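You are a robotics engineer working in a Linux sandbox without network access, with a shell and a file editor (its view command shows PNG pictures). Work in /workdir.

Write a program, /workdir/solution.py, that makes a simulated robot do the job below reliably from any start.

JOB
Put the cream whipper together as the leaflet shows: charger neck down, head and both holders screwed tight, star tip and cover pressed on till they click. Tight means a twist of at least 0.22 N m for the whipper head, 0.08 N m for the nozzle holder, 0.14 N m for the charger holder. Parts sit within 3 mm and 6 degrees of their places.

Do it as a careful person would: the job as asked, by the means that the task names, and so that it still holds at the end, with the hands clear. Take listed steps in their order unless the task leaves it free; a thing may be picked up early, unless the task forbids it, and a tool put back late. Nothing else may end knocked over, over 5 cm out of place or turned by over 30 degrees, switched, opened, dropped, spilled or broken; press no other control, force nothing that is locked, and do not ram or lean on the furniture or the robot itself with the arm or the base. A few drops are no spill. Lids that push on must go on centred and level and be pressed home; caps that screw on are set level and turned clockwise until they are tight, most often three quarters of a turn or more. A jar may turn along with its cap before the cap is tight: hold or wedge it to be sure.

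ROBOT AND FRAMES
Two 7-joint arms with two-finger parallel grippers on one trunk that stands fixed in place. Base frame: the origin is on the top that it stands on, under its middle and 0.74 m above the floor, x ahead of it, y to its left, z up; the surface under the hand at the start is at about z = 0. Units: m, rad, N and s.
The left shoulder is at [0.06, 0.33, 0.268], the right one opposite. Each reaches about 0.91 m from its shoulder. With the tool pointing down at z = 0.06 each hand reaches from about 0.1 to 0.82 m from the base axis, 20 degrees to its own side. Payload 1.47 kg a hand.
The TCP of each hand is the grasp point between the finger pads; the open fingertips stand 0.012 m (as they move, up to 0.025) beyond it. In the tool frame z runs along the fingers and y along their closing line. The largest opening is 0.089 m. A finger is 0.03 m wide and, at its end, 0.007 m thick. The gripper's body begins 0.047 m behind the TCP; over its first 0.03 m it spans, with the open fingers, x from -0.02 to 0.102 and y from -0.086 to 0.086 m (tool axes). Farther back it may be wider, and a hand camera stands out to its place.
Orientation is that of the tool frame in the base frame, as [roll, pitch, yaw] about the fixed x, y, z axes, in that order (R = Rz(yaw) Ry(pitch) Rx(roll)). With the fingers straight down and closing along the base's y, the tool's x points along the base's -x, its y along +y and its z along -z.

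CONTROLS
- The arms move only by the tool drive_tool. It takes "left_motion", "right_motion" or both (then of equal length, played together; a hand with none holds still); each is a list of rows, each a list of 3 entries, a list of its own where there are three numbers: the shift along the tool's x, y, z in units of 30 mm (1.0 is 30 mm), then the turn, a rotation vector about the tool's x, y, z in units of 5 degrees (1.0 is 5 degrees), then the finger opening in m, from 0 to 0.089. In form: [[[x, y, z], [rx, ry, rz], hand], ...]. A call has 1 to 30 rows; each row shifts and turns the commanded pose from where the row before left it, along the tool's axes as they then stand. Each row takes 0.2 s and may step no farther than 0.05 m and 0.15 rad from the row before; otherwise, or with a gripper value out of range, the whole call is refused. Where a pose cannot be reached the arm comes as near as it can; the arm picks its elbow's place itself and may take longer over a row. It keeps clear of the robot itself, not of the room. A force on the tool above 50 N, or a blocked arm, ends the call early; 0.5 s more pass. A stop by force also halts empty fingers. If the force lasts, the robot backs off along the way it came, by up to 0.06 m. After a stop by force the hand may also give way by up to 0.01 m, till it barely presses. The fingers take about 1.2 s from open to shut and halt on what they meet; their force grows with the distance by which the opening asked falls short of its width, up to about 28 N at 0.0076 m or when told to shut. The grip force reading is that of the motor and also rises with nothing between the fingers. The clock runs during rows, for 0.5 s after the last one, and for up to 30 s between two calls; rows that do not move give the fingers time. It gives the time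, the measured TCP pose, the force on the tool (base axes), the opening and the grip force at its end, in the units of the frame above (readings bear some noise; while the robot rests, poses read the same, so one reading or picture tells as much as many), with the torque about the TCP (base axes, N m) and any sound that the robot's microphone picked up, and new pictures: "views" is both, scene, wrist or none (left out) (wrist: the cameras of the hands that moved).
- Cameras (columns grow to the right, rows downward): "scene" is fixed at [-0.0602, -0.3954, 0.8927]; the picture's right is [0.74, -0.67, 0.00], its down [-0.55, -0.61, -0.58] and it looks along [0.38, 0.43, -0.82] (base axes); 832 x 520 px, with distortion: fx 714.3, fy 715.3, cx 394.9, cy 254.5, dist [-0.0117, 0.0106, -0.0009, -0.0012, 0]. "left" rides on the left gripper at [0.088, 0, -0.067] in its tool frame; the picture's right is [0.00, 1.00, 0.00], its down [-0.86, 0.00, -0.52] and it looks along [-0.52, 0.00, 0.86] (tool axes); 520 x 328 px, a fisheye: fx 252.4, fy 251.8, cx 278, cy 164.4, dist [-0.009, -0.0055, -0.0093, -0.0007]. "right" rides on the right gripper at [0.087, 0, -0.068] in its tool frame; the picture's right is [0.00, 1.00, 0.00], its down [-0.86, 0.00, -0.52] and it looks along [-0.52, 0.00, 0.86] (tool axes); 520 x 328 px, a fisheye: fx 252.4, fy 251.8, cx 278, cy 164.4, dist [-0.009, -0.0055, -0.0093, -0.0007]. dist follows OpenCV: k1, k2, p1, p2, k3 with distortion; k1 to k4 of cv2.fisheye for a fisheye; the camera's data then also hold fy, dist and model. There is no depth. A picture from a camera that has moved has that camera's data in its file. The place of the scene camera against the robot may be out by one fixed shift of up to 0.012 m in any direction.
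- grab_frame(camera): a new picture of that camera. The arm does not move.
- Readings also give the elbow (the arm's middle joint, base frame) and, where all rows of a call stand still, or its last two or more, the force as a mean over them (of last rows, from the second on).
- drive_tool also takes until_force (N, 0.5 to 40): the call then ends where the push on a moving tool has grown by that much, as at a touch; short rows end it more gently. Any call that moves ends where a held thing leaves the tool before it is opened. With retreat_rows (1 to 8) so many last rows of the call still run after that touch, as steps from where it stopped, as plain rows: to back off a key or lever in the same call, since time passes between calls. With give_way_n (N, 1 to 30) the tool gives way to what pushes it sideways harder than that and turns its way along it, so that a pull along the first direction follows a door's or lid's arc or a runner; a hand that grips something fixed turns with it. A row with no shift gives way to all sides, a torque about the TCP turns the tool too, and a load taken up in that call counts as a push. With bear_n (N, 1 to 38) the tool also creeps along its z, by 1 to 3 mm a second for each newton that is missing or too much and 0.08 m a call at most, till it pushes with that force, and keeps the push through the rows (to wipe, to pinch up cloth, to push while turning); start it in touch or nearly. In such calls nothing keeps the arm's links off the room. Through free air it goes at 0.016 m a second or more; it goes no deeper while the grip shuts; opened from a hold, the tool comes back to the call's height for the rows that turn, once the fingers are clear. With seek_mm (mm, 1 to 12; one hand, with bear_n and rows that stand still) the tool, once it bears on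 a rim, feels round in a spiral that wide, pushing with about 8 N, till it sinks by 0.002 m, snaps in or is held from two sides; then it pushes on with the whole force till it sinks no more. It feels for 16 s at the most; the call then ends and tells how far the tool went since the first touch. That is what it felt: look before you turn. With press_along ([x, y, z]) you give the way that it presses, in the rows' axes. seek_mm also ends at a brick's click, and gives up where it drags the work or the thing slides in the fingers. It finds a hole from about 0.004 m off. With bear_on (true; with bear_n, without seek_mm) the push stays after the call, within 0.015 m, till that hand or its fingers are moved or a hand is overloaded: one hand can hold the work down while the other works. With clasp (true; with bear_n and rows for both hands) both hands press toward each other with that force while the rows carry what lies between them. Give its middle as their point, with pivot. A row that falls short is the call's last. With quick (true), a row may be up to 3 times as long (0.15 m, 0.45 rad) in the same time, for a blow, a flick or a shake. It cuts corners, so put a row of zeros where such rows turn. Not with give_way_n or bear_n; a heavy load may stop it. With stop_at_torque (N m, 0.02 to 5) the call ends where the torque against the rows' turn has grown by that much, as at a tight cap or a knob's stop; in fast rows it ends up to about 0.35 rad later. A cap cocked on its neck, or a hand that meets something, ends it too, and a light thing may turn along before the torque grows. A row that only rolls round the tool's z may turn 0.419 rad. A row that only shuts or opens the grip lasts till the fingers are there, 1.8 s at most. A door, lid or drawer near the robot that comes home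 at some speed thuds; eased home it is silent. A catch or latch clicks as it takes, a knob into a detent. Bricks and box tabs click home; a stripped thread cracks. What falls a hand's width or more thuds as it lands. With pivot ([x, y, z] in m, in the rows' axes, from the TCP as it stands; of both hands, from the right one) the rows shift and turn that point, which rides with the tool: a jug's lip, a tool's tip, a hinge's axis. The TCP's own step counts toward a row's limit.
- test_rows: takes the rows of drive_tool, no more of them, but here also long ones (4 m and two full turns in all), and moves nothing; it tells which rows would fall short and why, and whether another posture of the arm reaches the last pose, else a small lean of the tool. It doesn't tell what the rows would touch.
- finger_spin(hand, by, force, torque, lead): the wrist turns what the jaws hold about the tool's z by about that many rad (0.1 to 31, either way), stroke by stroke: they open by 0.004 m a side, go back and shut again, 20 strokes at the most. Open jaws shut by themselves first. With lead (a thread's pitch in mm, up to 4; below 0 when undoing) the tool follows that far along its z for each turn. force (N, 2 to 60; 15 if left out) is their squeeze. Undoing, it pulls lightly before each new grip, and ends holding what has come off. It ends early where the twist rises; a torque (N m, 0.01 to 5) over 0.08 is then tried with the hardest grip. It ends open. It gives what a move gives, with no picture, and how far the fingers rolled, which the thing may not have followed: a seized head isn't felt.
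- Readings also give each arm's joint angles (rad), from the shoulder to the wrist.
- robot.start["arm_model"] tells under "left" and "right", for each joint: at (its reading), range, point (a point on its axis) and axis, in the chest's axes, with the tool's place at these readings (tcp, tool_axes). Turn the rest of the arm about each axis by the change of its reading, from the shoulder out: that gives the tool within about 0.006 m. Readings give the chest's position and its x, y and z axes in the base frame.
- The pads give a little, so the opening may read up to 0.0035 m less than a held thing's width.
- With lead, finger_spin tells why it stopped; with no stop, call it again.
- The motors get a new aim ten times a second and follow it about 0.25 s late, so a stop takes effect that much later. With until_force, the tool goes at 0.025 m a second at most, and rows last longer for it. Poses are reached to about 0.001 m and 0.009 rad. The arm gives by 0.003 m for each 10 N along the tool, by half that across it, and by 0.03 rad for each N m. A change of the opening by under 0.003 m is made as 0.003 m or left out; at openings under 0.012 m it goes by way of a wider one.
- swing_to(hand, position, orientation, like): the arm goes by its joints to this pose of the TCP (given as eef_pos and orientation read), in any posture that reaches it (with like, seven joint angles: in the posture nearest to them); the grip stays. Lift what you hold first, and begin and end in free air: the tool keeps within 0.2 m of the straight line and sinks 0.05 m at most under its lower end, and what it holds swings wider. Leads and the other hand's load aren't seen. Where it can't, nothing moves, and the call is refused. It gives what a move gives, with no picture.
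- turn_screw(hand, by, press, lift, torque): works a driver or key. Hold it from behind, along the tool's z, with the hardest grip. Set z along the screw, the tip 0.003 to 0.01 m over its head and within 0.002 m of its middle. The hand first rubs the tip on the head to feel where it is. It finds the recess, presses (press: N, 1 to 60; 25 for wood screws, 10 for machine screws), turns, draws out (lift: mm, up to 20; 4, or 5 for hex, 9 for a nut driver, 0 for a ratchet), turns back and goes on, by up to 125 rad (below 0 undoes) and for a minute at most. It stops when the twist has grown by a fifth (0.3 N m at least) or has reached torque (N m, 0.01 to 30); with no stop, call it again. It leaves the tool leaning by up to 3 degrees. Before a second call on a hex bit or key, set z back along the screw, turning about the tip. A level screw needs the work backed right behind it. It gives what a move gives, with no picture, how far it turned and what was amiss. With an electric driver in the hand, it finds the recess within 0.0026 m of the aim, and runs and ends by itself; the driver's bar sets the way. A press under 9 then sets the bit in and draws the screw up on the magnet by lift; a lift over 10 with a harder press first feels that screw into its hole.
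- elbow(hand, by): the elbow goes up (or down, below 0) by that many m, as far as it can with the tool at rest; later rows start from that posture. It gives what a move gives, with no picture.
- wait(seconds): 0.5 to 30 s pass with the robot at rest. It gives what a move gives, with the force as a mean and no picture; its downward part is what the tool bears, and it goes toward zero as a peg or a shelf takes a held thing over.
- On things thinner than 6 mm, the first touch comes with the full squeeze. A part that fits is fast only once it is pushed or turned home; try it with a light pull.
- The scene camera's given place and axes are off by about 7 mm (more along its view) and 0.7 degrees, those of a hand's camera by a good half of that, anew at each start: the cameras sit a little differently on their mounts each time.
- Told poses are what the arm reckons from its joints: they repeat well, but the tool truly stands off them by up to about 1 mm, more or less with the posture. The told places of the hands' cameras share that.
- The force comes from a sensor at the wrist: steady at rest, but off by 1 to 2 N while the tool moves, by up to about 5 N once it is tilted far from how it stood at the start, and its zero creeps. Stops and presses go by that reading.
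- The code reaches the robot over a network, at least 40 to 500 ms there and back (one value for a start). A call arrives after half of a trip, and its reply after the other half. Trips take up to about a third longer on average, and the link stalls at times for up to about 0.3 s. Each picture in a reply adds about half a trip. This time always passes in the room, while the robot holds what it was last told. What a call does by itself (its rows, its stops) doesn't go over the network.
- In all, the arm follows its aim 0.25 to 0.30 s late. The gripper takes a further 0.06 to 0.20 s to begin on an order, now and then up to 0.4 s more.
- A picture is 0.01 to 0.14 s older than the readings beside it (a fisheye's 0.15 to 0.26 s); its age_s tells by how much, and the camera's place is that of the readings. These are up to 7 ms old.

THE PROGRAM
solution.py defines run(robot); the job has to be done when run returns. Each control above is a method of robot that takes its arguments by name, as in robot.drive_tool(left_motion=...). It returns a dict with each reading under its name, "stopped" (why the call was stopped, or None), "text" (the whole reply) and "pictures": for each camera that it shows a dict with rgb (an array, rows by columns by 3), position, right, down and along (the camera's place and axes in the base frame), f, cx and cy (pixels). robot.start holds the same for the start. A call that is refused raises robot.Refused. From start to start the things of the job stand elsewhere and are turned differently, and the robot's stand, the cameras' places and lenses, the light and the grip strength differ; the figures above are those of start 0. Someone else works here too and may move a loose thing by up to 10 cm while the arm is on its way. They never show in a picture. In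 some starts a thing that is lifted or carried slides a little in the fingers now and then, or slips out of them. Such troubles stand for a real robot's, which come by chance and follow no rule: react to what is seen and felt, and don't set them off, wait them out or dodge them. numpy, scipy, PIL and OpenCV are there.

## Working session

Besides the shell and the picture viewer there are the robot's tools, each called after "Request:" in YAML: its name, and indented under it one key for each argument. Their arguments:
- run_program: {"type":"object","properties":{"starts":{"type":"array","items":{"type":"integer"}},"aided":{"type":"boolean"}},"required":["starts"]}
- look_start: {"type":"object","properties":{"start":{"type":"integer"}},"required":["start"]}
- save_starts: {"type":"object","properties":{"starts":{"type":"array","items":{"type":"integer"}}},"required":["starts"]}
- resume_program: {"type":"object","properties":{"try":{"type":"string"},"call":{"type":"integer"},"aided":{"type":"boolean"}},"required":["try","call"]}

Start 0 reads:
time: 0.0
left_eef_pos: [0.3817, 0.0861, 0.3199]
left_orientation: [3.14, -0.002, 3.141]
left_ft_force: [0.0, 0.0, 0.0]
left_ft_torque: [0.0, 0.0, 0.0]
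left_opening: 0.0889
left_gripper_force: 0.1
left_joint angles: [0.649, -0.255, 0.002, 2.042, 0.0, 1.356, -2.492]
left_elbow: [0.0421, 0.344, 0.5648]
right_eef_pos: [0.3706, -0.2767, 0.3548]
right_orientation: [3.14, -0.002, -3.14]
right_ft_force: [0.0, 0.0, 0.0]
right_ft_torque: [0.0, 0.0, 0.0]
right_opening: 0.0889
right_gripper_force: 0.2
right_joint angles: [1.271, -0.815, -0.682, 2.145, -0.476, 1.674, -2.433]
right_elbow: [0.037, -0.5171, 0.499]
chest position: [-0.0, -0.0001, 0.2681]
chest axes: [[1.0, 0.0004, 0.0], [-0.0004, 1.0, 0.0], [0.0, 0.0, 1.0]]
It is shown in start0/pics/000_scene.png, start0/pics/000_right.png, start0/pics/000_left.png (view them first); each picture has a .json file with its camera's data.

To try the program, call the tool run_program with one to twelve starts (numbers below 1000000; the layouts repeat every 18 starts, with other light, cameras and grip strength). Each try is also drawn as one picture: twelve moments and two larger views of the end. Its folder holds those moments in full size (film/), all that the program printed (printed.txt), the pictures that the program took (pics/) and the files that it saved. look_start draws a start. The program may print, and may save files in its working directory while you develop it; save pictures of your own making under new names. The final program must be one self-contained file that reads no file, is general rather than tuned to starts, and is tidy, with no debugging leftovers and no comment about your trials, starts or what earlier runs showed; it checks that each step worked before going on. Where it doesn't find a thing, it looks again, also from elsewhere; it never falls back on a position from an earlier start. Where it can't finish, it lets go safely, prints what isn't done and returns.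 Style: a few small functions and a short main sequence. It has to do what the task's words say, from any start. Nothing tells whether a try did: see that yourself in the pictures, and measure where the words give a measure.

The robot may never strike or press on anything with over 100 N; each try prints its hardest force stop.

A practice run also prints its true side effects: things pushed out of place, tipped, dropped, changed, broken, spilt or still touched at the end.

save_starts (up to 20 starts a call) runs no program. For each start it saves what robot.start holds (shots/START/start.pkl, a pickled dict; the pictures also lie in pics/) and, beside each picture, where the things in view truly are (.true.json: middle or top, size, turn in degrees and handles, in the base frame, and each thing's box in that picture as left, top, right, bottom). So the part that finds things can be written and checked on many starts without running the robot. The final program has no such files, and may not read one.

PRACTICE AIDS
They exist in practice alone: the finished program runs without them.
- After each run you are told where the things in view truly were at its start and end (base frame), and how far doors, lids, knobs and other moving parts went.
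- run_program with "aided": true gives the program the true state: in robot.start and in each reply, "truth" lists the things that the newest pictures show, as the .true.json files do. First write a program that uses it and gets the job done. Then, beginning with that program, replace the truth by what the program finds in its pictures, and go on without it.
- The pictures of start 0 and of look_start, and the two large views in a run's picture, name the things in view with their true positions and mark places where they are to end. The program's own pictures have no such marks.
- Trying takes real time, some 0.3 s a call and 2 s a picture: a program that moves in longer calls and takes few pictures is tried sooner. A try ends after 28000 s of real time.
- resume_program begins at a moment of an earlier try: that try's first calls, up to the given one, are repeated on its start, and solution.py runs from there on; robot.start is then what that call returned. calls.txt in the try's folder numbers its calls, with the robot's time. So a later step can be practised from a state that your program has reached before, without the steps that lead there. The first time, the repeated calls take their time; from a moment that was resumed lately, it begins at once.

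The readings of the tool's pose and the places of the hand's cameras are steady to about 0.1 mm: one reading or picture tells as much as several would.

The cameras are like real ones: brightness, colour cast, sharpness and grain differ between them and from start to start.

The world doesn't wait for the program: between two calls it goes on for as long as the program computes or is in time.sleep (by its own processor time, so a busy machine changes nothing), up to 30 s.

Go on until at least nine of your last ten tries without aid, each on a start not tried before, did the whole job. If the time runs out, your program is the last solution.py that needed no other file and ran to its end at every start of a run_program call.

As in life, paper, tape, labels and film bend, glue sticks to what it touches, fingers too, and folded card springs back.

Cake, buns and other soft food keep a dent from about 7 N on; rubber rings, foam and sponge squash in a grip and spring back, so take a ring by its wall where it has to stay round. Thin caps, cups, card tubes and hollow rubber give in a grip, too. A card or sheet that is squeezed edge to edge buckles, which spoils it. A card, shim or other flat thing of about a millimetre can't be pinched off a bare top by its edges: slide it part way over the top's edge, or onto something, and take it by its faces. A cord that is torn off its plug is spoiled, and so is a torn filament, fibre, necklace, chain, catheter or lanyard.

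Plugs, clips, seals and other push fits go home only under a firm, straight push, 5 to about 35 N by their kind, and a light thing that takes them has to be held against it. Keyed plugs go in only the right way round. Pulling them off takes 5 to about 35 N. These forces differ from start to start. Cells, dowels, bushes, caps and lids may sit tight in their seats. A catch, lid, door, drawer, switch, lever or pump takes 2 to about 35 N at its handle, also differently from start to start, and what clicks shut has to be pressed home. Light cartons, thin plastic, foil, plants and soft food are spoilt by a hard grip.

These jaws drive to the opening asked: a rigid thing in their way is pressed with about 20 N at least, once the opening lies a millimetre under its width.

```bash
cd /workdir; ls -laR . | head -50; cat start0/pics/*.json
```

```text
.:
total 16
drwxr-xr-x  4 agent agent 4096 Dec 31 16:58 .
drwxr-xr-x 22 root  root  4096 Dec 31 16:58 ..
drwxr-xr-x  2 agent agent 4096 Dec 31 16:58 pics
drwxr-xr-x  3 agent agent 4096 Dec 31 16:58 start0

./pics:
total 8
drwxr-xr-x 2 agent agent 4096 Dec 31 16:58 .
drwxr-xr-x 4 agent agent 4096 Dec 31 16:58 ..

./start0:
total 12
drwxr-xr-x 3 agent agent 4096 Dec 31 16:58 .
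drwxr-xr-x 4 agent agent 4096 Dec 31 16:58 ..
drwxr-xr-x 2 agent agent 4096 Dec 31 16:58 pics

./start0/pics:
total 1172
drwxr-xr-x 2 agent agent   4096 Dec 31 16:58 .
drwxr-xr-x 3 agent agent   4096 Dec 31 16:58 ..
-rw-r--r-- 1 agent agent    271 Jan  1  1970 000_left.json
-rw-r--r-- 1 agent agent 228458 Jan  1  1970 000_left.png
-rw-r--r-- 1 agent agent    271 Jan  1  1970 000_right.json
-rw-r--r-- 1 agent agent 285259 Jan  1  1970 000_right.png
-rw-r--r-- 1 agent agent    279 Jan  1  1970 000_scene.json
-rw-r--r-- 1 agent agent 660310 Jan  1  1970 000_scene.png
{"position": [0.2931, 0.0854, 0.3875], "right": [0.0008, 1.0, 0.0012], "down": [0.8566, -0.0014, 0.516], "along": [0.516, 0.0006, -0.8566], "f": 252.4, "cx": 278.0, "cy": 164.4, "fy": 251.8, "dist": [-0.009, -0.0055, -0.0093, -0.0007], "model": "fisheye", "age_s": 0.166}{"position": [0.2848, -0.2767, 0.4232], "right": [-0.0005, 1.0, 0.0007], "down": [0.8573, 0.0, 0.5148], "along": [0.5148, 0.0009, -0.8573], "f": 252.4, "cx": 278.0, "cy": 164.4, "fy": 251.8, "dist": [-0.009, -0.0055, -0.0093, -0.0007], "model": "fisheye", "age_s": 0.206}{"position": [-0.0602, -0.3954, 0.8927], "right": [0.7445, -0.6676, 0.0], "down": [-0.5457, -0.6086, -0.576], "along": [0.3845, 0.4288, -0.8175], "f": 714.3, "cx": 394.9, "cy": 254.5, "fy": 715.3, "dist": [-0.0117, 0.0106, -0.0009, -0.0012, 0], "model": "radial", "age_s": 0.118}
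```

View /workdir/start0/pics/000_scene.png

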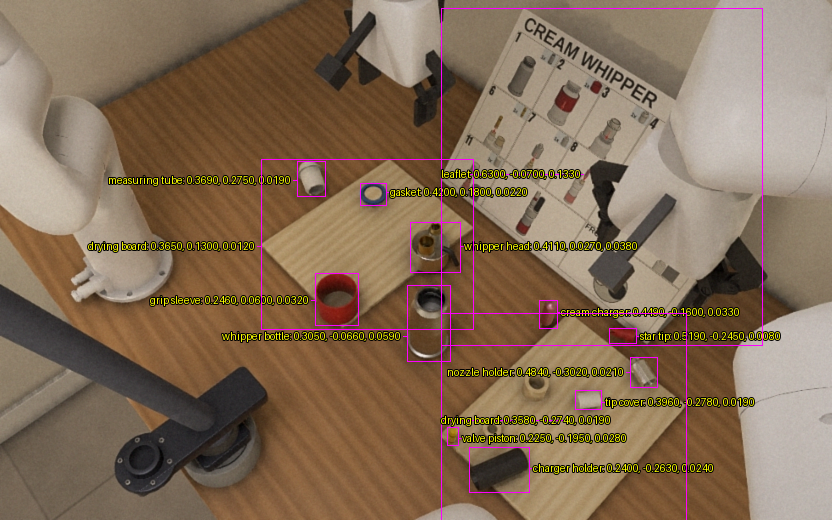

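View /workdir/start0/pics/000_right.png

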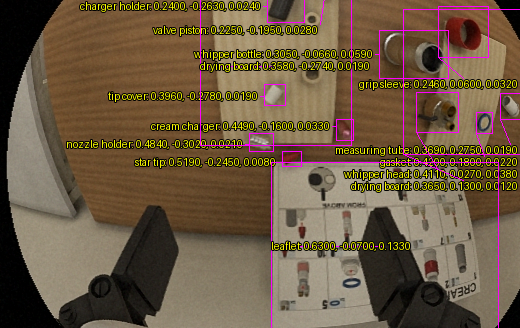

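View /workdir/start0/pics/000_left.png

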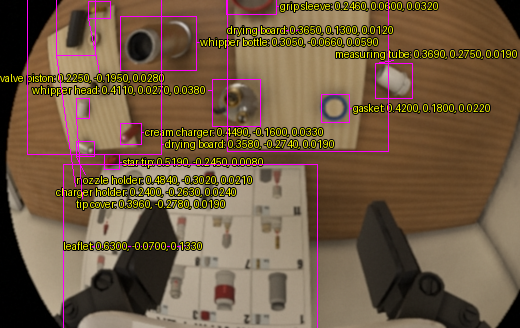

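Request:
save_starts:
  starts: [0,1,2,3,4,5,6,7,8,9,10,11,12,13,14,15,16,17]

```text
shots/0: start.pkl, pics/000_scene.true.json, pics/000_right.true.json, pics/000_left.true.json
shots/1: start.pkl, pics/000_scene.true.json, pics/000_right.true.json, pics/000_left.true.json
shots/2: start.pkl, pics/000_scene.true.json, pics/000_right.true.json, pics/000_left.true.json
shots/3: start.pkl, pics/000_scene.true.json, pics/000_right.true.json, pics/000_left.true.json
shots/4: start.pkl, pics/000_scene.true.json, pics/000_right.true.json, pics/000_left.true.json
shots/5: start.pkl, pics/000_scene.true.json, pics/000_right.true.json, pics/000_left.true.json
shots/6: start.pkl, pics/000_scene.true.json, pics/000_right.true.json, pics/000_left.true.json
shots/7: start.pkl, pics/000_scene.true.json, pics/000_right.true.json, pics/000_left.true.json
shots/8: start.pkl, pics/000_scene.true.json, pics/000_right.true.json, pics/000_left.true.json
shots/9: start.pkl, pics/000_scene.true.json, pics/000_right.true.json, pics/000_left.true.json
shots/10: start.pkl, pics/000_scene.true.json, pics/000_right.true.json, pics/000_left.true.json
shots/11: start.pkl, pics/000_scene.true.json, pics/000_right.true.json, pics/000_left.true.json
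shots/12: start.pkl, pics/000_scene.true.json, pics/000_right.true.json, pics/000_left.true.json
shots/13: start.pkl, pics/000_scene.true.json, pics/000_right.true.json, pics/000_left.true.json
shots/14: start.pkl, pics/000_scene.true.json, pics/000_right.true.json, pics/000_left.true.json
shots/15: start.pkl, pics/000_scene.true.json, pics/000_right.true.json, pics/000_left.true.json
shots/16: start.pkl, pics/000_scene.true.json, pics/000_right.true.json, pics/000_left.true.json
shots/17: start.pkl, pics/000_scene.true.json, pics/000_right.true.json, pics/000_left.true.json
```

```bash
cd /workdir; ls -R shots | head -40; cat shots/0/pics/*scene*.true.json; nproc; free -g; python3 -c "import cv2, scipy, numpy; print(cv2.__version__, scipy.__version__, numpy.__version__)"; pip list 2>/dev/null
```

```text
shots:
0
1
10
11
12
13
14
15
16
17
2
3
4
5
6
7
8
9

shots/0:
pics
start.pkl

shots/0/pics:
000_left.json
000_left.png
000_left.true.json
000_right.json
000_right.png
000_right.true.json
000_scene.json
000_scene.png
000_scene.true.json

shots/1:
pics
start.pkl

shots/1/pics:
{"time_s": 0.0, "things": [{"name": "whipper bottle", "centre": [0.305, -0.066, 0.059], "size": [0.058, 0.058, 0.118], "yaw": -94.0, "tilt": 0, "foot_top_z": [0.0, 0.118], "box": [407, 285, 450, 361]}, {"name": "grip sleeve", "centre": [0.246, 0.06, 0.032], "size": [0.059, 0.059, 0.045], "yaw": 81.0, "tilt": 0, "foot_top_z": [0.009, 0.054], "box": [315, 273, 358, 325]}, {"name": "measuring tube", "centre": [0.369, 0.275, 0.019], "size": [0.042, 0.042, 0.049], "yaw": 159.0, "tilt": 82, "foot_top_z": [-0.008, 0.047], "box": [297, 161, 325, 196]}, {"name": "gasket", "centre": [0.42, 0.18, 0.022], "size": [0.043, 0.043, 0.005], "yaw": 90.0, "tilt": 0, "foot_top_z": [0.019, 0.024], "box": [360, 183, 386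, 205]}, {"name": "valve piston", "centre": [0.225, -0.195, 0.028], "size": [0.01, 0.01, 0.038], "yaw": 81.0, "tilt": 0, "foot_top_z": [0.009, 0.047], "box": [447, 427, 458, 445]}, {"name": "cream charger", "centre": [0.449, -0.16, 0.033], "size": [0.018, 0.018, 0.065], "yaw": -91.0, "tilt": 0, "foot_top_z": [0.0, 0.065], "box": [539, 300, 557, 328]}, {"name": "whipper head", "centre": [0.411, 0.027, 0.038], "size": [0.058, 0.079, 0.057], "yaw": -158.0, "tilt": 0, "foot_top_z": [0.009, 0.066], "box": [410, 222, 460, 272]}, {"name": "nozzle holder", "centre": [0.484, -0.302, 0.021], "size": [0.023, 0.023, 0.038], "yaw": 72.0, "tilt": 90, "foot_top_z": [0.009, 0.032], "box": [630, 357, 657, 387]}, {"name": "charger holder", "centre": [0.24, -0.263, 0.024], "size": [0.03, 0.03, 0.07], "yaw": -20.0, "tilt": 90, "foot_top_z": [0.009, 0.039], "box": [469, 447, 529, 492]}, {"name": "star tip", "centre": [0.519, -0.245, 0.008], "size": [0.02, 0.019, 0.036], "yaw": 34.0, "tilt": 100, "foot_top_z": [-0.008, 0.025], "box": [609, 328, 636, 343]}, {"name": "tip cover", "centre": [0.396, -0.278, 0.019], "size": [0.02, 0.02, 0.029], "yaw": 141.0, "tilt": 90, "foot_top_z": [0.009, 0.029], "box": [575, 390, 601, 409]}, {"name": "drying board", "centre": [0.365, 0.13, 0.012], "size": [0.2, 0.27, 0.023], "yaw": -90.0, "tilt": 0, "foot_top_z": [0.0, 0.023], "box": [261, 159, 473, 329]}, {"name": "drying board", "centre": [0.358, -0.274, 0.019], "size": [0.2, 0.27, 0.037], "yaw": -89.0, "tilt": 0, "foot_top_z": [0.0, 0.037], "box": [441, 313, 686, 530]}, {"name": "leaflet", "centre": [0.63, -0.07, 0.133], "size": [0.42, 0.193, 0.265], "yaw": -90.0, "tilt": 0, "foot_top_z": [0.0, 0.265], "box": [441, 8, 762, 345]}]}2
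               total        used        free      shared  buff/cache   available
Mem:               3           0           3           0           0           3
Swap:              0           0           0
4.12.0 1.16.1 2.3.5
```

```bash
cd /workdir; python3 -c "
import pickle
d=pickle.load(open('shots/0/start.pkl','rb'))
for k,v in d.items():
    if k=='pictures':
        for c,p in v.items(): print(c,{a:(b if a!='rgb' else b.shape) for a,b in p.items()})
    else: print(k,':',v)
"
python3 - <<'E'
import json
for s in range(18):
    print('---',s)
    d=json.load(open(f'/workdir/shots/{s}/pics/000_scene.true.json'))
    for t in d['things']: print('  ',t['name'].ljust(16),t['centre'],t['size'],t['yaw'],t['tilt'],t['foot_top_z'],{k:v for k,v in t.items() if k not in('name','centre','size','yaw','tilt','foot_top_z','box')})
E
```

```text
stopped : None
text : time: 0.0
left_eef_pos: [0.3817, 0.0861, 0.3199]
left_orientation: [3.14, -0.002, 3.141]
left_ft_force: [0.0, 0.0, 0.0]
left_ft_torque: [0.0, 0.0, 0.0]
left_opening: 0.0889
left_gripper_force: 0.1
left_joint angles: [0.649, -0.255, 0.002, 2.042, 0.0, 1.356, -2.492]
left_elbow: [0.0421, 0.344, 0.5648]
right_eef_pos: [0.3706, -0.2767, 0.3548]
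right_orientation: [3.14, -0.002, -3.14]
right_ft_force: [0.0, 0.0, 0.0]
right_ft_torque: [0.0, 0.0, 0.0]
right_opening: 0.0889
right_gripper_force: 0.2
right_joint angles: [1.271, -0.815, -0.682, 2.145, -0.476, 1.674, -2.433]
right_elbow: [0.037, -0.5171, 0.499]
chest position: [-0.0, -0.0001, 0.2681]
chest axes: [[1.0, 0.0004, 0.0], [-0.0004, 1.0, 0.0], [0.0, 0.0, 1.0]]
time : 0.0
left_eef_pos : [0.3817, 0.0861, 0.3199]
left_orientation : [3.14, -0.002, 3.141]
left_ft_force : [0.0, 0.0, 0.0]
left_ft_torque : [0.0, 0.0, 0.0]
left_opening : 0.0889
left_gripper_force : 0.1
left_joint angles : [0.649, -0.255, 0.002, 2.042, 0.0, 1.356, -2.492]
left_elbow : [0.0421, 0.344, 0.5648]
right_eef_pos : [0.3706, -0.2767, 0.3548]
right_orientation : [3.14, -0.002, -3.14]
right_ft_force : [0.0, 0.0, 0.0]
right_ft_torque : [0.0, 0.0, 0.0]
right_opening : 0.0889
right_gripper_force : 0.2
right_joint angles : [1.271, -0.815, -0.682, 2.145, -0.476, 1.674, -2.433]
right_elbow : [0.037, -0.5171, 0.499]
chest position : [-0.0, -0.0001, 0.2681]
chest axes : [[1.0, 0.0004, 0.0], [-0.0004, 1.0, 0.0], [0.0, 0.0, 1.0]]
scene {'position': array([-0.0602, -0.3954,  0.8927]), 'right': array([ 0.7445, -0.6676,  0.    ]), 'down': array([-0.5457, -0.6086, -0.576 ]), 'along': array([ 0.3845,  0.4288, -0.8175]), 'f': 714.3, 'cx': 394.9, 'cy': 254.5, 'fy': 715.3, 'dist': array([-0.0117,  0.0106, -0.0009, -0.0012,  0.    ]), 'model': 'radial', 'age_s': 0.118, 'rgb': (520, 832, 3)}
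right {'position': array([ 0.2848, -0.2767,  0.4232]), 'right': array([-5.e-04,  1.e+00,  7.e-04]), 'down': array([0.8573, 0.    , 0.5148]), 'along': array([ 0.5148,  0.0009, -0.8573]), 'f': 252.4, 'cx': 278.0, 'cy': 164.4, 'fy': 251.8, 'dist': array([-0.009 , -0.0055, -0.0093, -0.0007]), 'model': 'fisheye', 'age_s': 0.206, 'rgb': (328, 520, 3)}
left {'position': array([0.2931, 0.0854, 0.3875]), 'right': array([8.0e-04, 1.0e+00, 1.2e-03]), 'down': array([ 0.8566, -0.0014,  0.516 ]), 'along': array([ 5.160e-01,  6.000e-04, -8.566e-01]), 'f': 252.4, 'cx': 278.0, 'cy': 164.4, 'fy': 251.8, 'dist': array([-0.009 , -0.0055, -0.0093, -0.0007]), 'model': 'fisheye', 'age_s': 0.166, 'rgb': (328, 520, 3)}
arm_model : {'left': {'at': [0.64874, -0.25412, 0.00087, 2.04134, -0.00017, 1.35612, -2.49285], 'range': [[-3.05433, 3.05433], [-2.02458, 2.05949], [-3.05433, 3.05433], [-0.05236, 3.15905], [-3.05433, 3.05433], [-1.65806, 3.10669], [-3.05433, 3.05433]], 'point': [[0.06, 0.33, 0.0], [0.06, 0.33, 0.0], [0.0013, 0.3745, 0.2836], [0.0418, 0.3438, 0.2968], [0.3214, 0.1313, 0.299], [0.3214, 0.1313, 0.299], [0.3818, 0.0855, 0.2018]], 'axis': [[0.0, 0.0, -1.0], [0.6042, 0.7968, 0.0], [0.2003, -0.1519, -0.9679], [0.6049, 0.7963, 0.0002], [-0.7777, 0.5908, 0.2148], [0.605, 0.7962, 0.0005], [0.0011, -0.0014, 1.0]], 'slides': [False, False, False, False, False, False, False], 'tcp': [0.3816, 0.0857, 0.052], 'tool_axes': [[-1.0, 0.001, 0.0011], [0.001, 1.0, 0.0014], [-0.0011, 0.0014, -1.0]]}, 'right': {'at': [1.26973, -0.81472, -0.68277, 2.14553, -0.47717, 1.67307, -2.43334], 'range': [[-3.05433, 3.05433], [-2.02458, 2.05949], [-3.05433, 3.05433], [-0.05236, 3.15905], [-3.05433, 3.05433], [-1.65806, 3.10669], [-3.05433, 3.05433]], 'point': [[0.06, -0.33, 0.0], [0.06, -0.33, 0.0], [-0.0032, -0.5336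, 0.201], [0.0367, -0.5167, 0.2307], [0.3135, -0.3266, 0.3336], [0.3135, -0.3266, 0.3336], [0.3709, -0.2771, 0.2365]], 'axis': [[0.0, 0.0, 1.0], [-0.955, 0.2965, 0.0], [-0.2157, -0.6949, 0.686], [-0.6127, 0.6434, 0.459], [0.7554, 0.6474, 0.1008], [-0.6509, 0.7592, 0.0024], [-0.0025, 0.0009, -1.0]], 'slides': [False, False, False, False, False, False, False], 'tcp': [0.3705, -0.2769, 0.0867], 'tool_axes': [[-1.0, -0.0005, 0.0025], [-0.0005, 1.0, 0.0009], [-0.0025, 0.0009, -1.0]]}}
--- 0
   whipper bottle   [0.305, -0.066, 0.059] [0.058, 0.058, 0.118] -94.0 0 [0.0, 0.118] {}
   grip sleeve      [0.246, 0.06, 0.032] [0.059, 0.059, 0.045] 81.0 0 [0.009, 0.054] {}
   measuring tube   [0.369, 0.275, 0.019] [0.042, 0.042, 0.049] 159.0 82 [-0.008, 0.047] {}
   gasket           [0.42, 0.18, 0.022] [0.043, 0.043, 0.005] 90.0 0 [0.019, 0.024] {}
   valve piston     [0.225, -0.195, 0.028] [0.01, 0.01, 0.038] 81.0 0 [0.009, 0.047] {}
   cream charger    [0.449, -0.16, 0.033] [0.018, 0.018, 0.065] -91.0 0 [0.0, 0.065] {}
   whipper head     [0.411, 0.027, 0.038] [0.058, 0.079, 0.057] -158.0 0 [0.009, 0.066] {}
   nozzle holder    [0.484, -0.302, 0.021] [0.023, 0.023, 0.038] 72.0 90 [0.009, 0.032] {}
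   charger holder   [0.24, -0.263, 0.024] [0.03, 0.03, 0.07] -20.0 90 [0.009, 0.039] {}
   star tip         [0.519, -0.245, 0.008] [0.02, 0.019, 0.036] 34.0 100 [-0.008, 0.025] {}
   tip cover        [0.396, -0.278, 0.019] [0.02, 0.02, 0.029] 141.0 90 [0.009, 0.029] {}
   drying board     [0.365, 0.13, 0.012] [0.2, 0.27, 0.023] -90.0 0 [0.0, 0.023] {}
   drying board     [0.358, -0.274, 0.019] [0.2, 0.27, 0.037] -89.0 0 [0.0, 0.037] {}
   leaflet          [0.63, -0.07, 0.133] [0.42, 0.193, 0.265] -90.0 0 [0.0, 0.265] {}
--- 1
   whipper bottle   [0.321, 0.056, 0.059] [0.058, 0.058, 0.118] -78.0 0 [0.0, 0.118] {}
   grip sleeve      [0.474, 0.204, 0.032] [0.059, 0.059, 0.045] -178.0 0 [0.009, 0.054] {}
   measuring tube   [0.224, 0.198, 0.034] [0.042, 0.042, 0.049] 117.0 0 [0.009, 0.058] {}
   gasket           [0.42, 0.294, 0.022] [0.043, 0.043, 0.005] 85.0 0 [0.019, 0.024] {}
   valve piston     [0.235, -0.183, 0.028] [0.01, 0.01, 0.038] -86.0 0 [0.009, 0.047] {}
   cream charger    [0.234, -0.277, 0.033] [0.018, 0.018, 0.065] 122.0 0 [0.0, 0.065] {}
   whipper head     [0.376, 0.217, 0.038] [0.058, 0.079, 0.057] 98.0 0 [0.009, 0.066] {}
   nozzle holder    [0.474, -0.107, 0.021] [0.023, 0.023, 0.038] 138.0 90 [0.009, 0.032] {}
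   charger holder   [0.301, -0.212, 0.024] [0.03, 0.03, 0.07] -171.0 90 [0.009, 0.039] {}
   star tip         [0.403, -0.074, 0.017] [0.02, 0.019, 0.036] -108.0 99 [0.005, 0.029] {}
   tip cover        [0.465, -0.249, 0.019] [0.02, 0.02, 0.029] -97.0 90 [0.009, 0.029] {}
   drying board     [0.347, -0.159, 0.019] [0.2, 0.27, 0.037] -89.0 0 [0.0, 0.037] {}
   leaflet          [0.63, 0.03, 0.133] [0.42, 0.193, 0.265] -90.0 0 [0.0, 0.265] {}
   drying board     [0.361, 0.248, 0.012] [0.2, 0.27, 0.023] -95.0 0 [0.0, 0.023] {}
--- 2
   whipper bottle   [0.335, 0.017, 0.059] [0.058, 0.058, 0.118] -76.0 0 [0.0, 0.118] {}
   grip sleeve      [0.311, 0.251, 0.032] [0.059, 0.059, 0.045] 163.0 0 [0.009, 0.054] {}
   measuring tube   [0.184, 0.082, 0.019] [0.042, 0.042, 0.049] 127.0 82 [-0.01, 0.047] {}
   gasket           [0.407, 0.236, 0.022] [0.043, 0.043, 0.005] 96.0 0 [0.019, 0.024] {}
   valve piston     [0.292, -0.27, 0.028] [0.01, 0.01, 0.038] -35.0 0 [0.009, 0.047] {}
   cream charger    [0.345, -0.213, 0.042] [0.018, 0.018, 0.065] -139.0 0 [0.009, 0.074] {}
   whipper head     [0.396, 0.129, 0.038] [0.058, 0.079, 0.057] -128.0 0 [0.009, 0.066] {}
   nozzle holder    [0.474, -0.146, 0.021] [0.023, 0.023, 0.038] -140.0 90 [0.009, 0.032] {}
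   charger holder   [0.395, -0.283, 0.024] [0.03, 0.03, 0.07] 131.0 90 [0.009, 0.039] {}
   star tip         [0.428, -0.203, 0.017] [0.02, 0.019, 0.036] 163.0 99 [0.005, 0.029] {}
   tip cover        [0.294, -0.169, 0.019] [0.02, 0.02, 0.029] 96.0 90 [0.009, 0.029] {}
   drying board     [0.357, 0.181, 0.012] [0.2, 0.27, 0.023] -84.0 0 [0.0, 0.023] {}
   leaflet          [0.63, -0.02, 0.133] [0.42, 0.193, 0.265] -90.0 0 [0.0, 0.265] {}
   drying board     [0.355, -0.215, 0.019] [0.2, 0.27, 0.037] -103.0 0 [0.0, 0.037] {}
--- 3
   whipper bottle   [0.225, -0.106, 0.059] [0.058, 0.058, 0.118] -76.0 0 [0.0, 0.118] {}
   grip sleeve      [0.163, 0.103, 0.032] [0.059, 0.059, 0.045] -2.0 0 [0.009, 0.054] {}
   measuring tube   [0.237, 0.288, 0.019] [0.042, 0.042, 0.049] -9.0 82 [-0.014, 0.051] {}
   gasket           [0.32, 0.18, 0.022] [0.043, 0.043, 0.005] 90.0 0 [0.019, 0.024] {}
   valve piston     [0.232, -0.356, 0.028] [0.01, 0.01, 0.038] -177.0 0 [0.009, 0.047] {}
   cream charger    [0.388, -0.264, 0.042] [0.018, 0.018, 0.065] 178.0 0 [0.009, 0.074] {}
   whipper head     [0.292, 0.023, 0.037] [0.058, 0.079, 0.057] 8.0 13 [-0.001, 0.074] {}
   nozzle holder    [0.363, -0.359, 0.021] [0.023, 0.023, 0.038] 122.0 90 [0.009, 0.032] {}
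   charger holder   [0.311, -0.316, 0.024] [0.03, 0.03, 0.07] -122.0 90 [0.009, 0.039] {}
   star tip         [0.258, -0.281, 0.017] [0.02, 0.019, 0.036] 51.0 99 [0.005, 0.029] {}
   tip cover        [0.361, -0.181, 0.019] [0.02, 0.02, 0.029] 124.0 90 [0.009, 0.029] {}
   leaflet          [0.529, -0.073, 0.133] [0.42, 0.193, 0.265] -91.0 0 [0.0, 0.265] {}
   drying board     [0.27, -0.27, 0.019] [0.2, 0.27, 0.037] -92.0 0 [0.0, 0.037] {}
   drying board     [0.265, 0.13, 0.012] [0.2, 0.27, 0.023] -90.0 0 [0.0, 0.023] {}
--- 4
   whipper bottle   [0.213, 0.053, 0.059] [0.058, 0.058, 0.118] -79.0 0 [0.0, 0.118] {}
   grip sleeve      [0.222, 0.181, 0.032] [0.059, 0.059, 0.045] 75.0 0 [0.009, 0.054] {}
   measuring tube   [0.078, 0.223, 0.019] [0.042, 0.042, 0.049] -84.0 82 [-0.01, 0.047] {}
   gasket           [0.32, 0.28, 0.022] [0.043, 0.043, 0.005] 90.0 0 [0.019, 0.024] {}
   valve piston     [0.405, -0.065, 0.019] [0.01, 0.01, 0.038] 164.0 0 [0.0, 0.038] {}
   cream charger    [0.249, -0.217, 0.042] [0.018, 0.018, 0.065] -22.0 0 [0.009, 0.074] {}
   whipper head     [0.318, 0.11, 0.033] [0.058, 0.079, 0.057] -168.0 17 [-0.008, 0.073] {}
   nozzle holder    [0.352, -0.229, 0.021] [0.023, 0.023, 0.038] -170.0 90 [0.009, 0.032] {}
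   charger holder   [0.323, -0.132, 0.024] [0.03, 0.03, 0.07] 63.0 90 [0.009, 0.039] {}
   star tip         [0.236, -0.12, 0.017] [0.02, 0.019, 0.036] -24.0 99 [0.005, 0.029] {}
   tip cover        [0.131, -0.108, 0.019] [0.02, 0.02, 0.029] -95.0 90 [0.009, 0.029] {}
   drying board     [0.265, 0.23, 0.012] [0.2, 0.27, 0.023] -90.0 0 [0.0, 0.023] {}
   leaflet          [0.525, -0.003, 0.133] [0.42, 0.193, 0.265] -90.0 0 [0.0, 0.265] {}
   drying board     [0.262, -0.135, 0.019] [0.2, 0.27, 0.037] -90.0 0 [0.0, 0.037] {}
--- 5
   whipper bottle   [0.266, -0.05, 0.059] [0.058, 0.058, 0.118] -65.0 0 [0.0, 0.118] {}
   grip sleeve      [0.168, 0.101, 0.028] [0.059, 0.059, 0.045] 5.0 12 [-0.001, 0.057] {}
   measuring tube   [0.501, 0.26, 0.019] [0.042, 0.042, 0.049] -67.0 82 [-0.01, 0.047] {}
   gasket           [0.37, 0.23, 0.022] [0.043, 0.043, 0.005] 90.0 0 [0.019, 0.024] {}
   valve piston     [0.457, -0.178, 0.019] [0.01, 0.01, 0.038] 95.0 0 [0.0, 0.038] {}
   cream charger    [0.411, -0.198, 0.042] [0.018, 0.018, 0.065] -22.0 0 [0.009, 0.074] {}
   whipper head     [0.271, 0.238, 0.038] [0.058, 0.079, 0.057] 177.0 0 [0.009, 0.066] {}
   nozzle holder    [0.195, -0.293, 0.021] [0.023, 0.023, 0.038] -23.0 90 [0.009, 0.032] {}
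   charger holder   [0.264, -0.278, 0.024] [0.03, 0.03, 0.07] -113.0 90 [0.009, 0.039] {}
   star tip         [0.228, -0.159, 0.017] [0.02, 0.019, 0.036] -147.0 99 [0.005, 0.029] {}
   tip cover        [0.177, -0.221, 0.019] [0.02, 0.02, 0.029] 49.0 90 [0.009, 0.029] {}
   drying board     [0.297, -0.221, 0.019] [0.2, 0.27, 0.037] -89.0 0 [0.0, 0.037] {}
   leaflet          [0.58, -0.02, 0.133] [0.42, 0.193, 0.265] -90.0 0 [0.0, 0.265] {}
   drying board     [0.315, 0.18, 0.012] [0.2, 0.27, 0.023] -90.0 0 [0.0, 0.023] {}
--- 6
   whipper bottle   [0.322, 0.07, 0.059] [0.058, 0.058, 0.118] -91.0 0 [0.0, 0.118] {}
   grip sleeve      [0.292, 0.208, 0.032] [0.059, 0.059, 0.045] -88.0 0 [0.009, 0.054] {}
   measuring tube   [0.342, 0.344, 0.034] [0.042, 0.042, 0.049] 76.0 0 [0.009, 0.058] {}
   gasket           [0.416, 0.334, 0.022] [0.043, 0.043, 0.005] 91.0 0 [0.019, 0.024] {}
   valve piston     [0.489, -0.036, 0.028] [0.01, 0.01, 0.038] 22.0 0 [0.009, 0.047] {}
   cream charger    [0.337, -0.044, 0.042] [0.018, 0.018, 0.065] 1.0 0 [0.009, 0.074] {}
   whipper head     [0.391, 0.23, 0.038] [0.058, 0.079, 0.057] 22.0 0 [0.009, 0.066] {}
   nozzle holder    [0.473, -0.102, 0.021] [0.023, 0.023, 0.038] -2.0 90 [0.009, 0.032] {}
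   charger holder   [0.433, -0.213, 0.024] [0.03, 0.03, 0.07] 153.0 90 [0.009, 0.039] {}
   star tip         [0.3, -0.12, 0.017] [0.02, 0.019, 0.036] -11.0 99 [0.005, 0.029] {}
   tip cover        [0.318, -0.214, 0.019] [0.02, 0.02, 0.029] 119.0 90 [0.009, 0.029] {}
   drying board     [0.365, -0.12, 0.019] [0.2, 0.27, 0.037] -90.0 0 [0.0, 0.037] {}
   drying board     [0.362, 0.282, 0.012] [0.2, 0.27, 0.023] -89.0 0 [0.0, 0.023] {}
   leaflet          [0.627, 0.059, 0.133] [0.42, 0.193, 0.265] -91.0 0 [0.0, 0.265] {}
--- 7
   whipper bottle   [0.33, 0.006, 0.059] [0.058, 0.058, 0.118] -104.0 0 [0.0, 0.118] {}
   grip sleeve      [0.246, 0.154, 0.03] [0.059, 0.059, 0.045] 93.0 17 [-0.002, 0.062] {}
   measuring tube   [0.251, 0.297, 0.034] [0.042, 0.042, 0.049] 58.0 0 [0.009, 0.058] {}
   gasket           [0.436, 0.28, 0.022] [0.043, 0.043, 0.005] 90.0 0 [0.019, 0.024] {}
   valve piston     [0.319, -0.249, 0.028] [0.01, 0.01, 0.038] 71.0 0 [0.009, 0.047] {}
   cream charger    [0.387, -0.165, 0.042] [0.018, 0.018, 0.065] -147.0 0 [0.009, 0.074] {}
   whipper head     [0.356, 0.255, 0.038] [0.058, 0.079, 0.057] 21.0 0 [0.009, 0.066] {}
   nozzle holder    [0.318, -0.302, 0.011] [0.023, 0.023, 0.038] 33.0 90 [-0.005, 0.028] {}
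   charger holder   [0.344, -0.093, 0.024] [0.03, 0.03, 0.07] -51.0 90 [0.006, 0.043] {}
   star tip         [0.398, -0.049, 0.008] [0.02, 0.019, 0.036] -97.0 99 [-0.008, 0.024] {}
   tip cover        [0.257, -0.154, 0.019] [0.02, 0.02, 0.029] 39.0 90 [0.005, 0.033] {}
   drying board     [0.381, 0.23, 0.012] [0.2, 0.27, 0.023] -90.0 0 [0.0, 0.023] {}
   drying board     [0.372, -0.17, 0.019] [0.2, 0.27, 0.037] -90.0 0 [0.0, 0.037] {}
   leaflet          [0.63, 0.03, 0.133] [0.42, 0.193, 0.265] -90.0 0 [0.0, 0.265] {}
--- 8
   whipper bottle   [0.263, 0.025, 0.059] [0.058, 0.058, 0.118] -72.0 0 [0.0, 0.118] {}
   grip sleeve      [0.284, 0.149, 0.032] [0.059, 0.059, 0.045] 95.0 0 [0.009, 0.054] {}
   measuring tube   [0.125, 0.15, 0.019] [0.042, 0.042, 0.049] 61.0 82 [-0.01, 0.047] {}
   gasket           [0.37, 0.28, 0.022] [0.043, 0.043, 0.005] 90.0 0 [0.019, 0.024] {}
   valve piston     [0.361, -0.141, 0.028] [0.01, 0.01, 0.038] 73.0 0 [0.009, 0.047] {}
   cream charger    [0.454, -0.252, 0.033] [0.018, 0.018, 0.065] -139.0 0 [0.0, 0.065] {}
   whipper head     [0.421, 0.178, 0.038] [0.058, 0.079, 0.057] 77.0 0 [0.009, 0.066] {}
   nozzle holder    [0.419, -0.125, 0.02] [0.023, 0.023, 0.038] -109.0 90 [0.005, 0.034] {}
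   charger holder   [0.206, -0.005, 0.015] [0.03, 0.03, 0.07] -96.0 90 [-0.005, 0.036] {}
   star tip         [0.313, -0.269, 0.011] [0.02, 0.019, 0.036] -137.0 84 [0.0, 0.023] {}
   tip cover        [0.332, -0.057, 0.019] [0.02, 0.02, 0.029] 176.0 88 [0.006, 0.032] {}
   drying board     [0.315, 0.23, 0.012] [0.2, 0.27, 0.023] -90.0 0 [0.0, 0.023] {}
   drying board     [0.289, -0.155, 0.019] [0.2, 0.27, 0.037] -85.0 0 [0.0, 0.037] {}
   leaflet          [0.58, 0.03, 0.133] [0.42, 0.193, 0.265] -90.0 0 [0.0, 0.265] {}
--- 9
   whipper bottle   [0.21, 0.058, 0.059] [0.058, 0.058, 0.118] -86.0 0 [0.0, 0.118] {}
   grip sleeve      [0.115, 0.195, 0.028] [0.059, 0.059, 0.045] -114.0 11 [-0.002, 0.058] {}
   measuring tube   [0.281, 0.435, 0.019] [0.042, 0.042, 0.049] -1.0 82 [-0.013, 0.052] {}
   gasket           [0.32, 0.33, 0.022] [0.043, 0.043, 0.005] 90.0 0 [0.019, 0.024] {}
   valve piston     [0.207, -0.226, 0.028] [0.01, 0.01, 0.038] 20.0 0 [0.009, 0.047] {}
   cream charger    [0.372, -0.038, 0.042] [0.018, 0.018, 0.065] 76.0 0 [0.009, 0.074] {}
   whipper head     [0.359, 0.221, 0.038] [0.058, 0.079, 0.057] -70.0 0 [0.009, 0.066] {}
   nozzle holder    [0.464, -0.162, 0.011] [0.023, 0.023, 0.038] -165.0 90 [-0.004, 0.027] {}
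   charger holder   [0.155, -0.124, 0.024] [0.03, 0.03, 0.07] -154.0 90 [0.009, 0.039] {}
   star tip         [0.203, -0.109, 0.017] [0.02, 0.019, 0.036] -18.0 99 [0.005, 0.029] {}
   tip cover        [0.128, -0.187, 0.019] [0.02, 0.02, 0.029] -32.0 90 [0.009, 0.029] {}
   leaflet          [0.53, 0.086, 0.133] [0.42, 0.193, 0.265] -90.0 0 [0.0, 0.265] {}
   drying board     [0.265, 0.28, 0.012] [0.2, 0.27, 0.023] -90.0 0 [0.0, 0.023] {}
   drying board     [0.258, -0.126, 0.019] [0.2, 0.27, 0.037] -87.0 0 [0.0, 0.037] {}
--- 10
   whipper bottle   [0.323, -0.015, 0.059] [0.058, 0.058, 0.118] -78.0 0 [0.0, 0.118] {}
   grip sleeve      [0.226, 0.088, 0.028] [0.059, 0.059, 0.045] -59.0 11 [0.0, 0.056] {}
   measuring tube   [0.357, 0.328, 0.019] [0.042, 0.042, 0.049] 167.0 82 [-0.013, 0.052] {}
   gasket           [0.42, 0.23, 0.022] [0.043, 0.043, 0.005] 90.0 0 [0.019, 0.024] {}
   valve piston     [0.351, -0.194, 0.028] [0.01, 0.01, 0.038] -98.0 0 [0.009, 0.047] {}
   cream charger    [0.407, -0.204, 0.042] [0.018, 0.018, 0.065] 134.0 0 [0.009, 0.074] {}
   whipper head     [0.25, 0.22, 0.038] [0.058, 0.079, 0.057] -108.0 0 [0.009, 0.066] {}
   nozzle holder    [0.492, -0.176, 0.021] [0.023, 0.023, 0.038] 171.0 90 [0.009, 0.032] {}
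   charger holder   [0.38, -0.31, 0.024] [0.03, 0.03, 0.07] -30.0 90 [0.009, 0.039] {}
   star tip         [0.404, -0.247, 0.017] [0.02, 0.019, 0.036] -78.0 99 [0.005, 0.029] {}
   tip cover        [0.534, -0.287, 0.01] [0.02, 0.02, 0.029] 57.0 90 [-0.004, 0.024] {}
   drying board     [0.365, 0.18, 0.012] [0.2, 0.27, 0.023] -90.0 0 [0.0, 0.023] {}
   drying board     [0.364, -0.215, 0.019] [0.2, 0.27, 0.037] -86.0 0 [0.0, 0.037] {}
   leaflet          [0.627, -0.027, 0.133] [0.42, 0.193, 0.265] -89.0 0 [0.0, 0.265] {}
--- 11
   whipper bottle   [0.329, -0.098, 0.059] [0.058, 0.058, 0.118] -96.0 0 [0.0, 0.118] {}
   grip sleeve      [0.336, 0.048, 0.032] [0.059, 0.059, 0.045] -63.0 0 [0.009, 0.054] {}
   measuring tube   [0.326, 0.151, 0.034] [0.042, 0.042, 0.049] 85.0 0 [0.009, 0.058] {}
   gasket           [0.42, 0.18, 0.022] [0.043, 0.043, 0.005] 90.0 0 [0.019, 0.024] {}
   valve piston     [0.342, -0.241, 0.028] [0.01, 0.01, 0.038] -11.0 0 [0.009, 0.047] {}
   cream charger    [0.442, -0.142, 0.009] [0.018, 0.018, 0.065] 178.0 90 [-0.004, 0.021] {}
   whipper head     [0.514, 0.223, 0.033] [0.058, 0.079, 0.057] -134.0 12 [-0.001, 0.068] {}
   nozzle holder    [0.465, -0.337, 0.02] [0.023, 0.023, 0.038] 144.0 89 [0.005, 0.035] {}
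   charger holder   [0.356, -0.28, 0.024] [0.03, 0.03, 0.07] 3.0 90 [0.004, 0.044] {}
   star tip         [0.307, -0.256, 0.017] [0.02, 0.019, 0.036] 83.0 99 [0.005, 0.029] {}
   tip cover        [0.341, -0.331, 0.019] [0.02, 0.02, 0.029] -174.0 89 [0.006, 0.032] {}
   drying board     [0.365, 0.13, 0.012] [0.2, 0.27, 0.023] -90.0 0 [0.0, 0.023] {}
   drying board     [0.339, -0.27, 0.019] [0.2, 0.27, 0.037] -93.0 0 [0.0, 0.037] {}
   leaflet          [0.62, -0.087, 0.133] [0.42, 0.193, 0.265] -89.0 0 [0.0, 0.265] {}
--- 12
   whipper bottle   [0.271, -0.025, 0.059] [0.058, 0.058, 0.118] -99.0 0 [0.0, 0.118] {}
   grip sleeve      [0.295, 0.172, 0.032] [0.059, 0.059, 0.045] -80.0 0 [0.009, 0.054] {}
   measuring tube   [0.497, 0.256, 0.019] [0.042, 0.042, 0.049] 90.0 82 [-0.01, 0.047] {}
   gasket           [0.368, 0.246, 0.022] [0.043, 0.043, 0.005] 91.0 0 [0.019, 0.024] {}
   valve piston     [0.428, -0.257, 0.028] [0.01, 0.01, 0.038] 2.0 0 [0.009, 0.047] {}
   cream charger    [0.181, -0.153, 0.042] [0.018, 0.018, 0.065] 134.0 0 [0.009, 0.074] {}
   whipper head     [0.404, 0.084, 0.035] [0.058, 0.079, 0.057] 79.0 15 [-0.001, 0.072] {}
   nozzle holder    [0.174, -0.263, 0.021] [0.023, 0.023, 0.038] 166.0 90 [0.009, 0.032] {}
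   charger holder   [0.404, -0.156, 0.024] [0.03, 0.03, 0.07] 108.0 90 [0.009, 0.039] {}
   star tip         [0.368, -0.291, 0.008] [0.02, 0.019, 0.036] -86.0 101 [-0.006, 0.023] {}
   tip cover        [0.276, -0.318, 0.01] [0.02, 0.02, 0.029] -107.0 89 [-0.005, 0.025] {}
   leaflet          [0.568, -0.011, 0.133] [0.42, 0.193, 0.265] -89.0 0 [0.0, 0.265] {}
   drying board     [0.298, -0.188, 0.019] [0.2, 0.27, 0.037] -84.0 0 [0.0, 0.037] {}
   drying board     [0.314, 0.195, 0.012] [0.2, 0.27, 0.023] -89.0 0 [0.0, 0.023] {}
--- 13
   whipper bottle   [0.268, -0.051, 0.059] [0.058, 0.058, 0.118] -93.0 0 [0.0, 0.118] {}
   grip sleeve      [0.379, 0.149, 0.032] [0.059, 0.059, 0.045] -99.0 0 [0.009, 0.054] {}
   measuring tube   [0.172, 0.259, 0.034] [0.042, 0.042, 0.049] -125.0 0 [0.009, 0.058] {}
   gasket           [0.349, 0.239, 0.022] [0.043, 0.043, 0.005] 87.0 0 [0.019, 0.024] {}
   valve piston     [0.35, -0.297, 0.028] [0.01, 0.01, 0.038] 75.0 0 [0.009, 0.047] {}
   cream charger    [0.388, -0.229, 0.042] [0.018, 0.018, 0.065] -50.0 0 [0.009, 0.074] {}
   whipper head     [0.439, 0.279, 0.035] [0.058, 0.079, 0.057] -177.0 11 [-0.002, 0.072] {}
   nozzle holder    [0.395, -0.294, 0.021] [0.023, 0.023, 0.038] 112.0 90 [0.009, 0.032] {}
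   charger holder   [0.232, -0.254, 0.024] [0.03, 0.03, 0.07] 169.0 90 [0.009, 0.039] {}
   star tip         [0.157, -0.253, 0.008] [0.02, 0.019, 0.036] -162.0 99 [-0.007, 0.023] {}
   tip cover        [0.263, -0.177, 0.019] [0.02, 0.02, 0.029] -2.0 90 [0.009, 0.029] {}
   leaflet          [0.578, -0.029, 0.133] [0.42, 0.193, 0.265] -90.0 0 [0.0, 0.265] {}
   drying board     [0.313, -0.215, 0.019] [0.2, 0.27, 0.037] -84.0 0 [0.0, 0.037] {}
   drying board     [0.292, 0.191, 0.012] [0.2, 0.27, 0.023] -93.0 0 [0.0, 0.023] {}
--- 14
   whipper bottle   [0.332, -0.131, 0.059] [0.058, 0.058, 0.118] -103.0 0 [0.0, 0.118] {}
   grip sleeve      [0.249, 0.029, 0.032] [0.059, 0.059, 0.045] -155.0 0 [0.009, 0.054] {}
   measuring tube   [0.268, 0.17, 0.034] [0.042, 0.042, 0.049] -143.0 0 [0.009, 0.058] {}
   gasket           [0.418, 0.136, 0.022] [0.043, 0.043, 0.005] 89.0 0 [0.019, 0.024] {}
   valve piston     [0.44, -0.235, 0.028] [0.01, 0.01, 0.038] 125.0 0 [0.009, 0.047] {}
   cream charger    [0.389, -0.208, 0.033] [0.018, 0.018, 0.065] 3.0 0 [0.0, 0.065] {}
   whipper head     [0.463, 0.055, 0.038] [0.058, 0.079, 0.057] 4.0 0 [0.009, 0.066] {}
   nozzle holder    [0.27, -0.304, 0.021] [0.023, 0.023, 0.038] -117.0 90 [0.009, 0.032] {}
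   charger holder   [0.466, -0.308, 0.024] [0.03, 0.03, 0.07] 28.0 90 [0.009, 0.039] {}
   star tip         [0.543, -0.348, 0.008] [0.02, 0.019, 0.036] 178.0 99 [-0.007, 0.023] {}
   tip cover        [0.506, -0.197, 0.015] [0.02, 0.02, 0.029] 64.0 180 [0.0, 0.029] {}
   drying board     [0.363, 0.087, 0.012] [0.2, 0.27, 0.023] -91.0 0 [0.0, 0.023] {}
   leaflet          [0.632, -0.108, 0.133] [0.42, 0.193, 0.265] -90.0 0 [0.0, 0.265] {}
   drying board     [0.365, -0.32, 0.019] [0.2, 0.27, 0.037] -90.0 0 [0.0, 0.037] {}
--- 15
   whipper bottle   [0.206, 0.007, 0.059] [0.058, 0.058, 0.118] -60.0 0 [0.0, 0.118] {}
   grip sleeve      [0.118, 0.206, 0.029] [0.059, 0.059, 0.045] -83.0 14 [-0.001, 0.059] {}
   measuring tube   [0.285, 0.364, 0.019] [0.042, 0.042, 0.049] 156.0 82 [-0.013, 0.052] {}
   gasket           [0.32, 0.28, 0.022] [0.043, 0.043, 0.005] 90.0 0 [0.019, 0.024] {}
   valve piston     [0.267, -0.251, 0.028] [0.01, 0.01, 0.038] -109.0 0 [0.009, 0.047] {}
   cream charger    [0.306, -0.086, 0.042] [0.018, 0.018, 0.065] 116.0 0 [0.009, 0.074] {}
   whipper head     [0.376, 0.195, 0.038] [0.058, 0.079, 0.057] 161.0 0 [0.009, 0.066] {}
   nozzle holder    [0.339, -0.2, 0.02] [0.023, 0.023, 0.038] 5.0 90 [0.007, 0.034] {}
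   charger holder   [0.133, -0.091, 0.024] [0.03, 0.03, 0.07] -3.0 91 [0.005, 0.043] {}
   star tip         [0.157, -0.245, 0.017] [0.02, 0.019, 0.036] 168.0 99 [0.005, 0.029] {}
   tip cover        [0.372, -0.163, 0.019] [0.02, 0.02, 0.029] -25.0 89 [0.006, 0.032] {}
   leaflet          [0.53, 0.03, 0.133] [0.42, 0.193, 0.265] -90.0 0 [0.0, 0.265] {}
   drying board     [0.265, 0.23, 0.012] [0.2, 0.27, 0.023] -90.0 0 [0.0, 0.023] {}
   drying board     [0.265, -0.17, 0.019] [0.2, 0.27, 0.037] -90.0 0 [0.0, 0.037] {}
--- 16
   whipper bottle   [0.226, -0.05, 0.059] [0.058, 0.058, 0.118] -88.0 0 [0.0, 0.118] {}
   grip sleeve      [0.16, 0.119, 0.032] [0.059, 0.059, 0.045] 140.0 0 [0.009, 0.054] {}
   measuring tube   [0.157, 0.268, 0.034] [0.042, 0.042, 0.049] -74.0 0 [0.009, 0.058] {}
   gasket           [0.328, 0.205, 0.022] [0.043, 0.043, 0.005] 84.0 0 [0.019, 0.024] {}
   valve piston     [0.372, -0.182, 0.028] [0.01, 0.01, 0.038] -98.0 0 [0.009, 0.047] {}
   cream charger    [0.4, -0.314, 0.042] [0.018, 0.018, 0.065] -39.0 0 [0.009, 0.074] {}
   whipper head     [0.374, 0.084, 0.038] [0.058, 0.079, 0.057] -20.0 0 [0.009, 0.066] {}
   nozzle holder    [0.244, -0.196, 0.021] [0.023, 0.023, 0.038] -14.0 90 [0.009, 0.032] {}
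   charger holder   [0.281, -0.082, 0.015] [0.03, 0.03, 0.07] 98.0 90 [-0.007, 0.037] {}
   star tip         [0.321, -0.265, 0.017] [0.02, 0.019, 0.036] 81.0 99 [0.005, 0.029] {}
   tip cover        [0.403, -0.214, 0.019] [0.02, 0.02, 0.029] -71.0 90 [0.009, 0.029] {}
   leaflet          [0.53, -0.02, 0.133] [0.42, 0.193, 0.265] -90.0 0 [0.0, 0.265] {}
   drying board     [0.271, -0.225, 0.019] [0.2, 0.27, 0.037] -86.0 0 [0.0, 0.037] {}
   drying board     [0.268, 0.161, 0.012] [0.2, 0.27, 0.023] -96.0 0 [0.0, 0.023] {}
--- 17
   whipper bottle   [0.326, 0.061, 0.059] [0.058, 0.058, 0.118] -82.0 0 [0.0, 0.118] {}
   grip sleeve      [0.346, 0.184, 0.032] [0.059, 0.059, 0.045] -94.0 0 [0.009, 0.054] {}
   measuring tube   [0.247, 0.265, 0.034] [0.042, 0.042, 0.049] -149.0 0 [0.009, 0.058] {}
   gasket           [0.425, 0.29, 0.022] [0.043, 0.043, 0.005] 93.0 0 [0.019, 0.024] {}
   valve piston     [0.439, -0.16, 0.028] [0.01, 0.01, 0.038] -25.0 0 [0.009, 0.047] {}
   cream charger    [0.222, -0.259, 0.033] [0.018, 0.018, 0.065] 120.0 0 [0.0, 0.065] {}
   whipper head     [0.454, 0.133, 0.036] [0.058, 0.079, 0.057] -8.0 13 [-0.001, 0.074] {}
   nozzle holder    [0.41, -0.03, 0.011] [0.023, 0.023, 0.038] 112.0 90 [-0.004, 0.027] {}
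   charger holder   [0.43, -0.281, 0.022] [0.03, 0.03, 0.07] -145.0 78 [-0.004, 0.047] {}
   star tip         [0.311, -0.282, 0.013] [0.02, 0.019, 0.036] 9.0 119 [-0.005, 0.03] {}
   tip cover        [0.378, -0.252, 0.019] [0.02, 0.02, 0.029] 64.0 90 [0.007, 0.031] {}
   drying board     [0.372, 0.237, 0.012] [0.2, 0.27, 0.023] -87.0 0 [0.0, 0.023] {}
   leaflet          [0.63, 0.03, 0.133] [0.42, 0.193, 0.265] -90.0 0 [0.0, 0.265] {}
   drying board     [0.365, -0.17, 0.019] [0.2, 0.27, 0.037] -90.0 0 [0.0, 0.037] {}
```

View /workdir/shots/0/pics/000_scene.png

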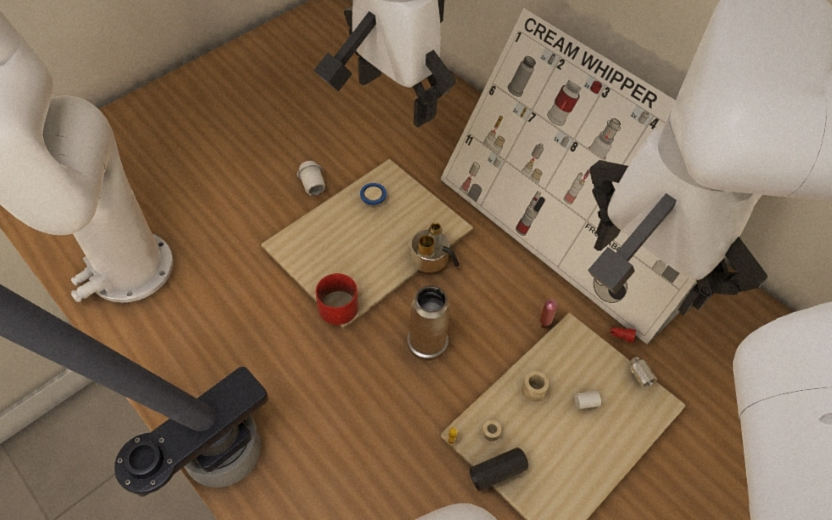

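```bash
cd /workdir; mkdir -p v; python3 - <<'E'
from PIL import Image
for k in range(3):
    W=Image.new('RGB',(832*2,520*3))
    for i in range(6):
        s=k*6+i
        W.paste(Image.open(f'shots/{s}/pics/000_scene.png'),((i%2)*832,(i//2)*520))
    W.save(f'v/sc{k}.png')
E
```

```text
(no output)
```

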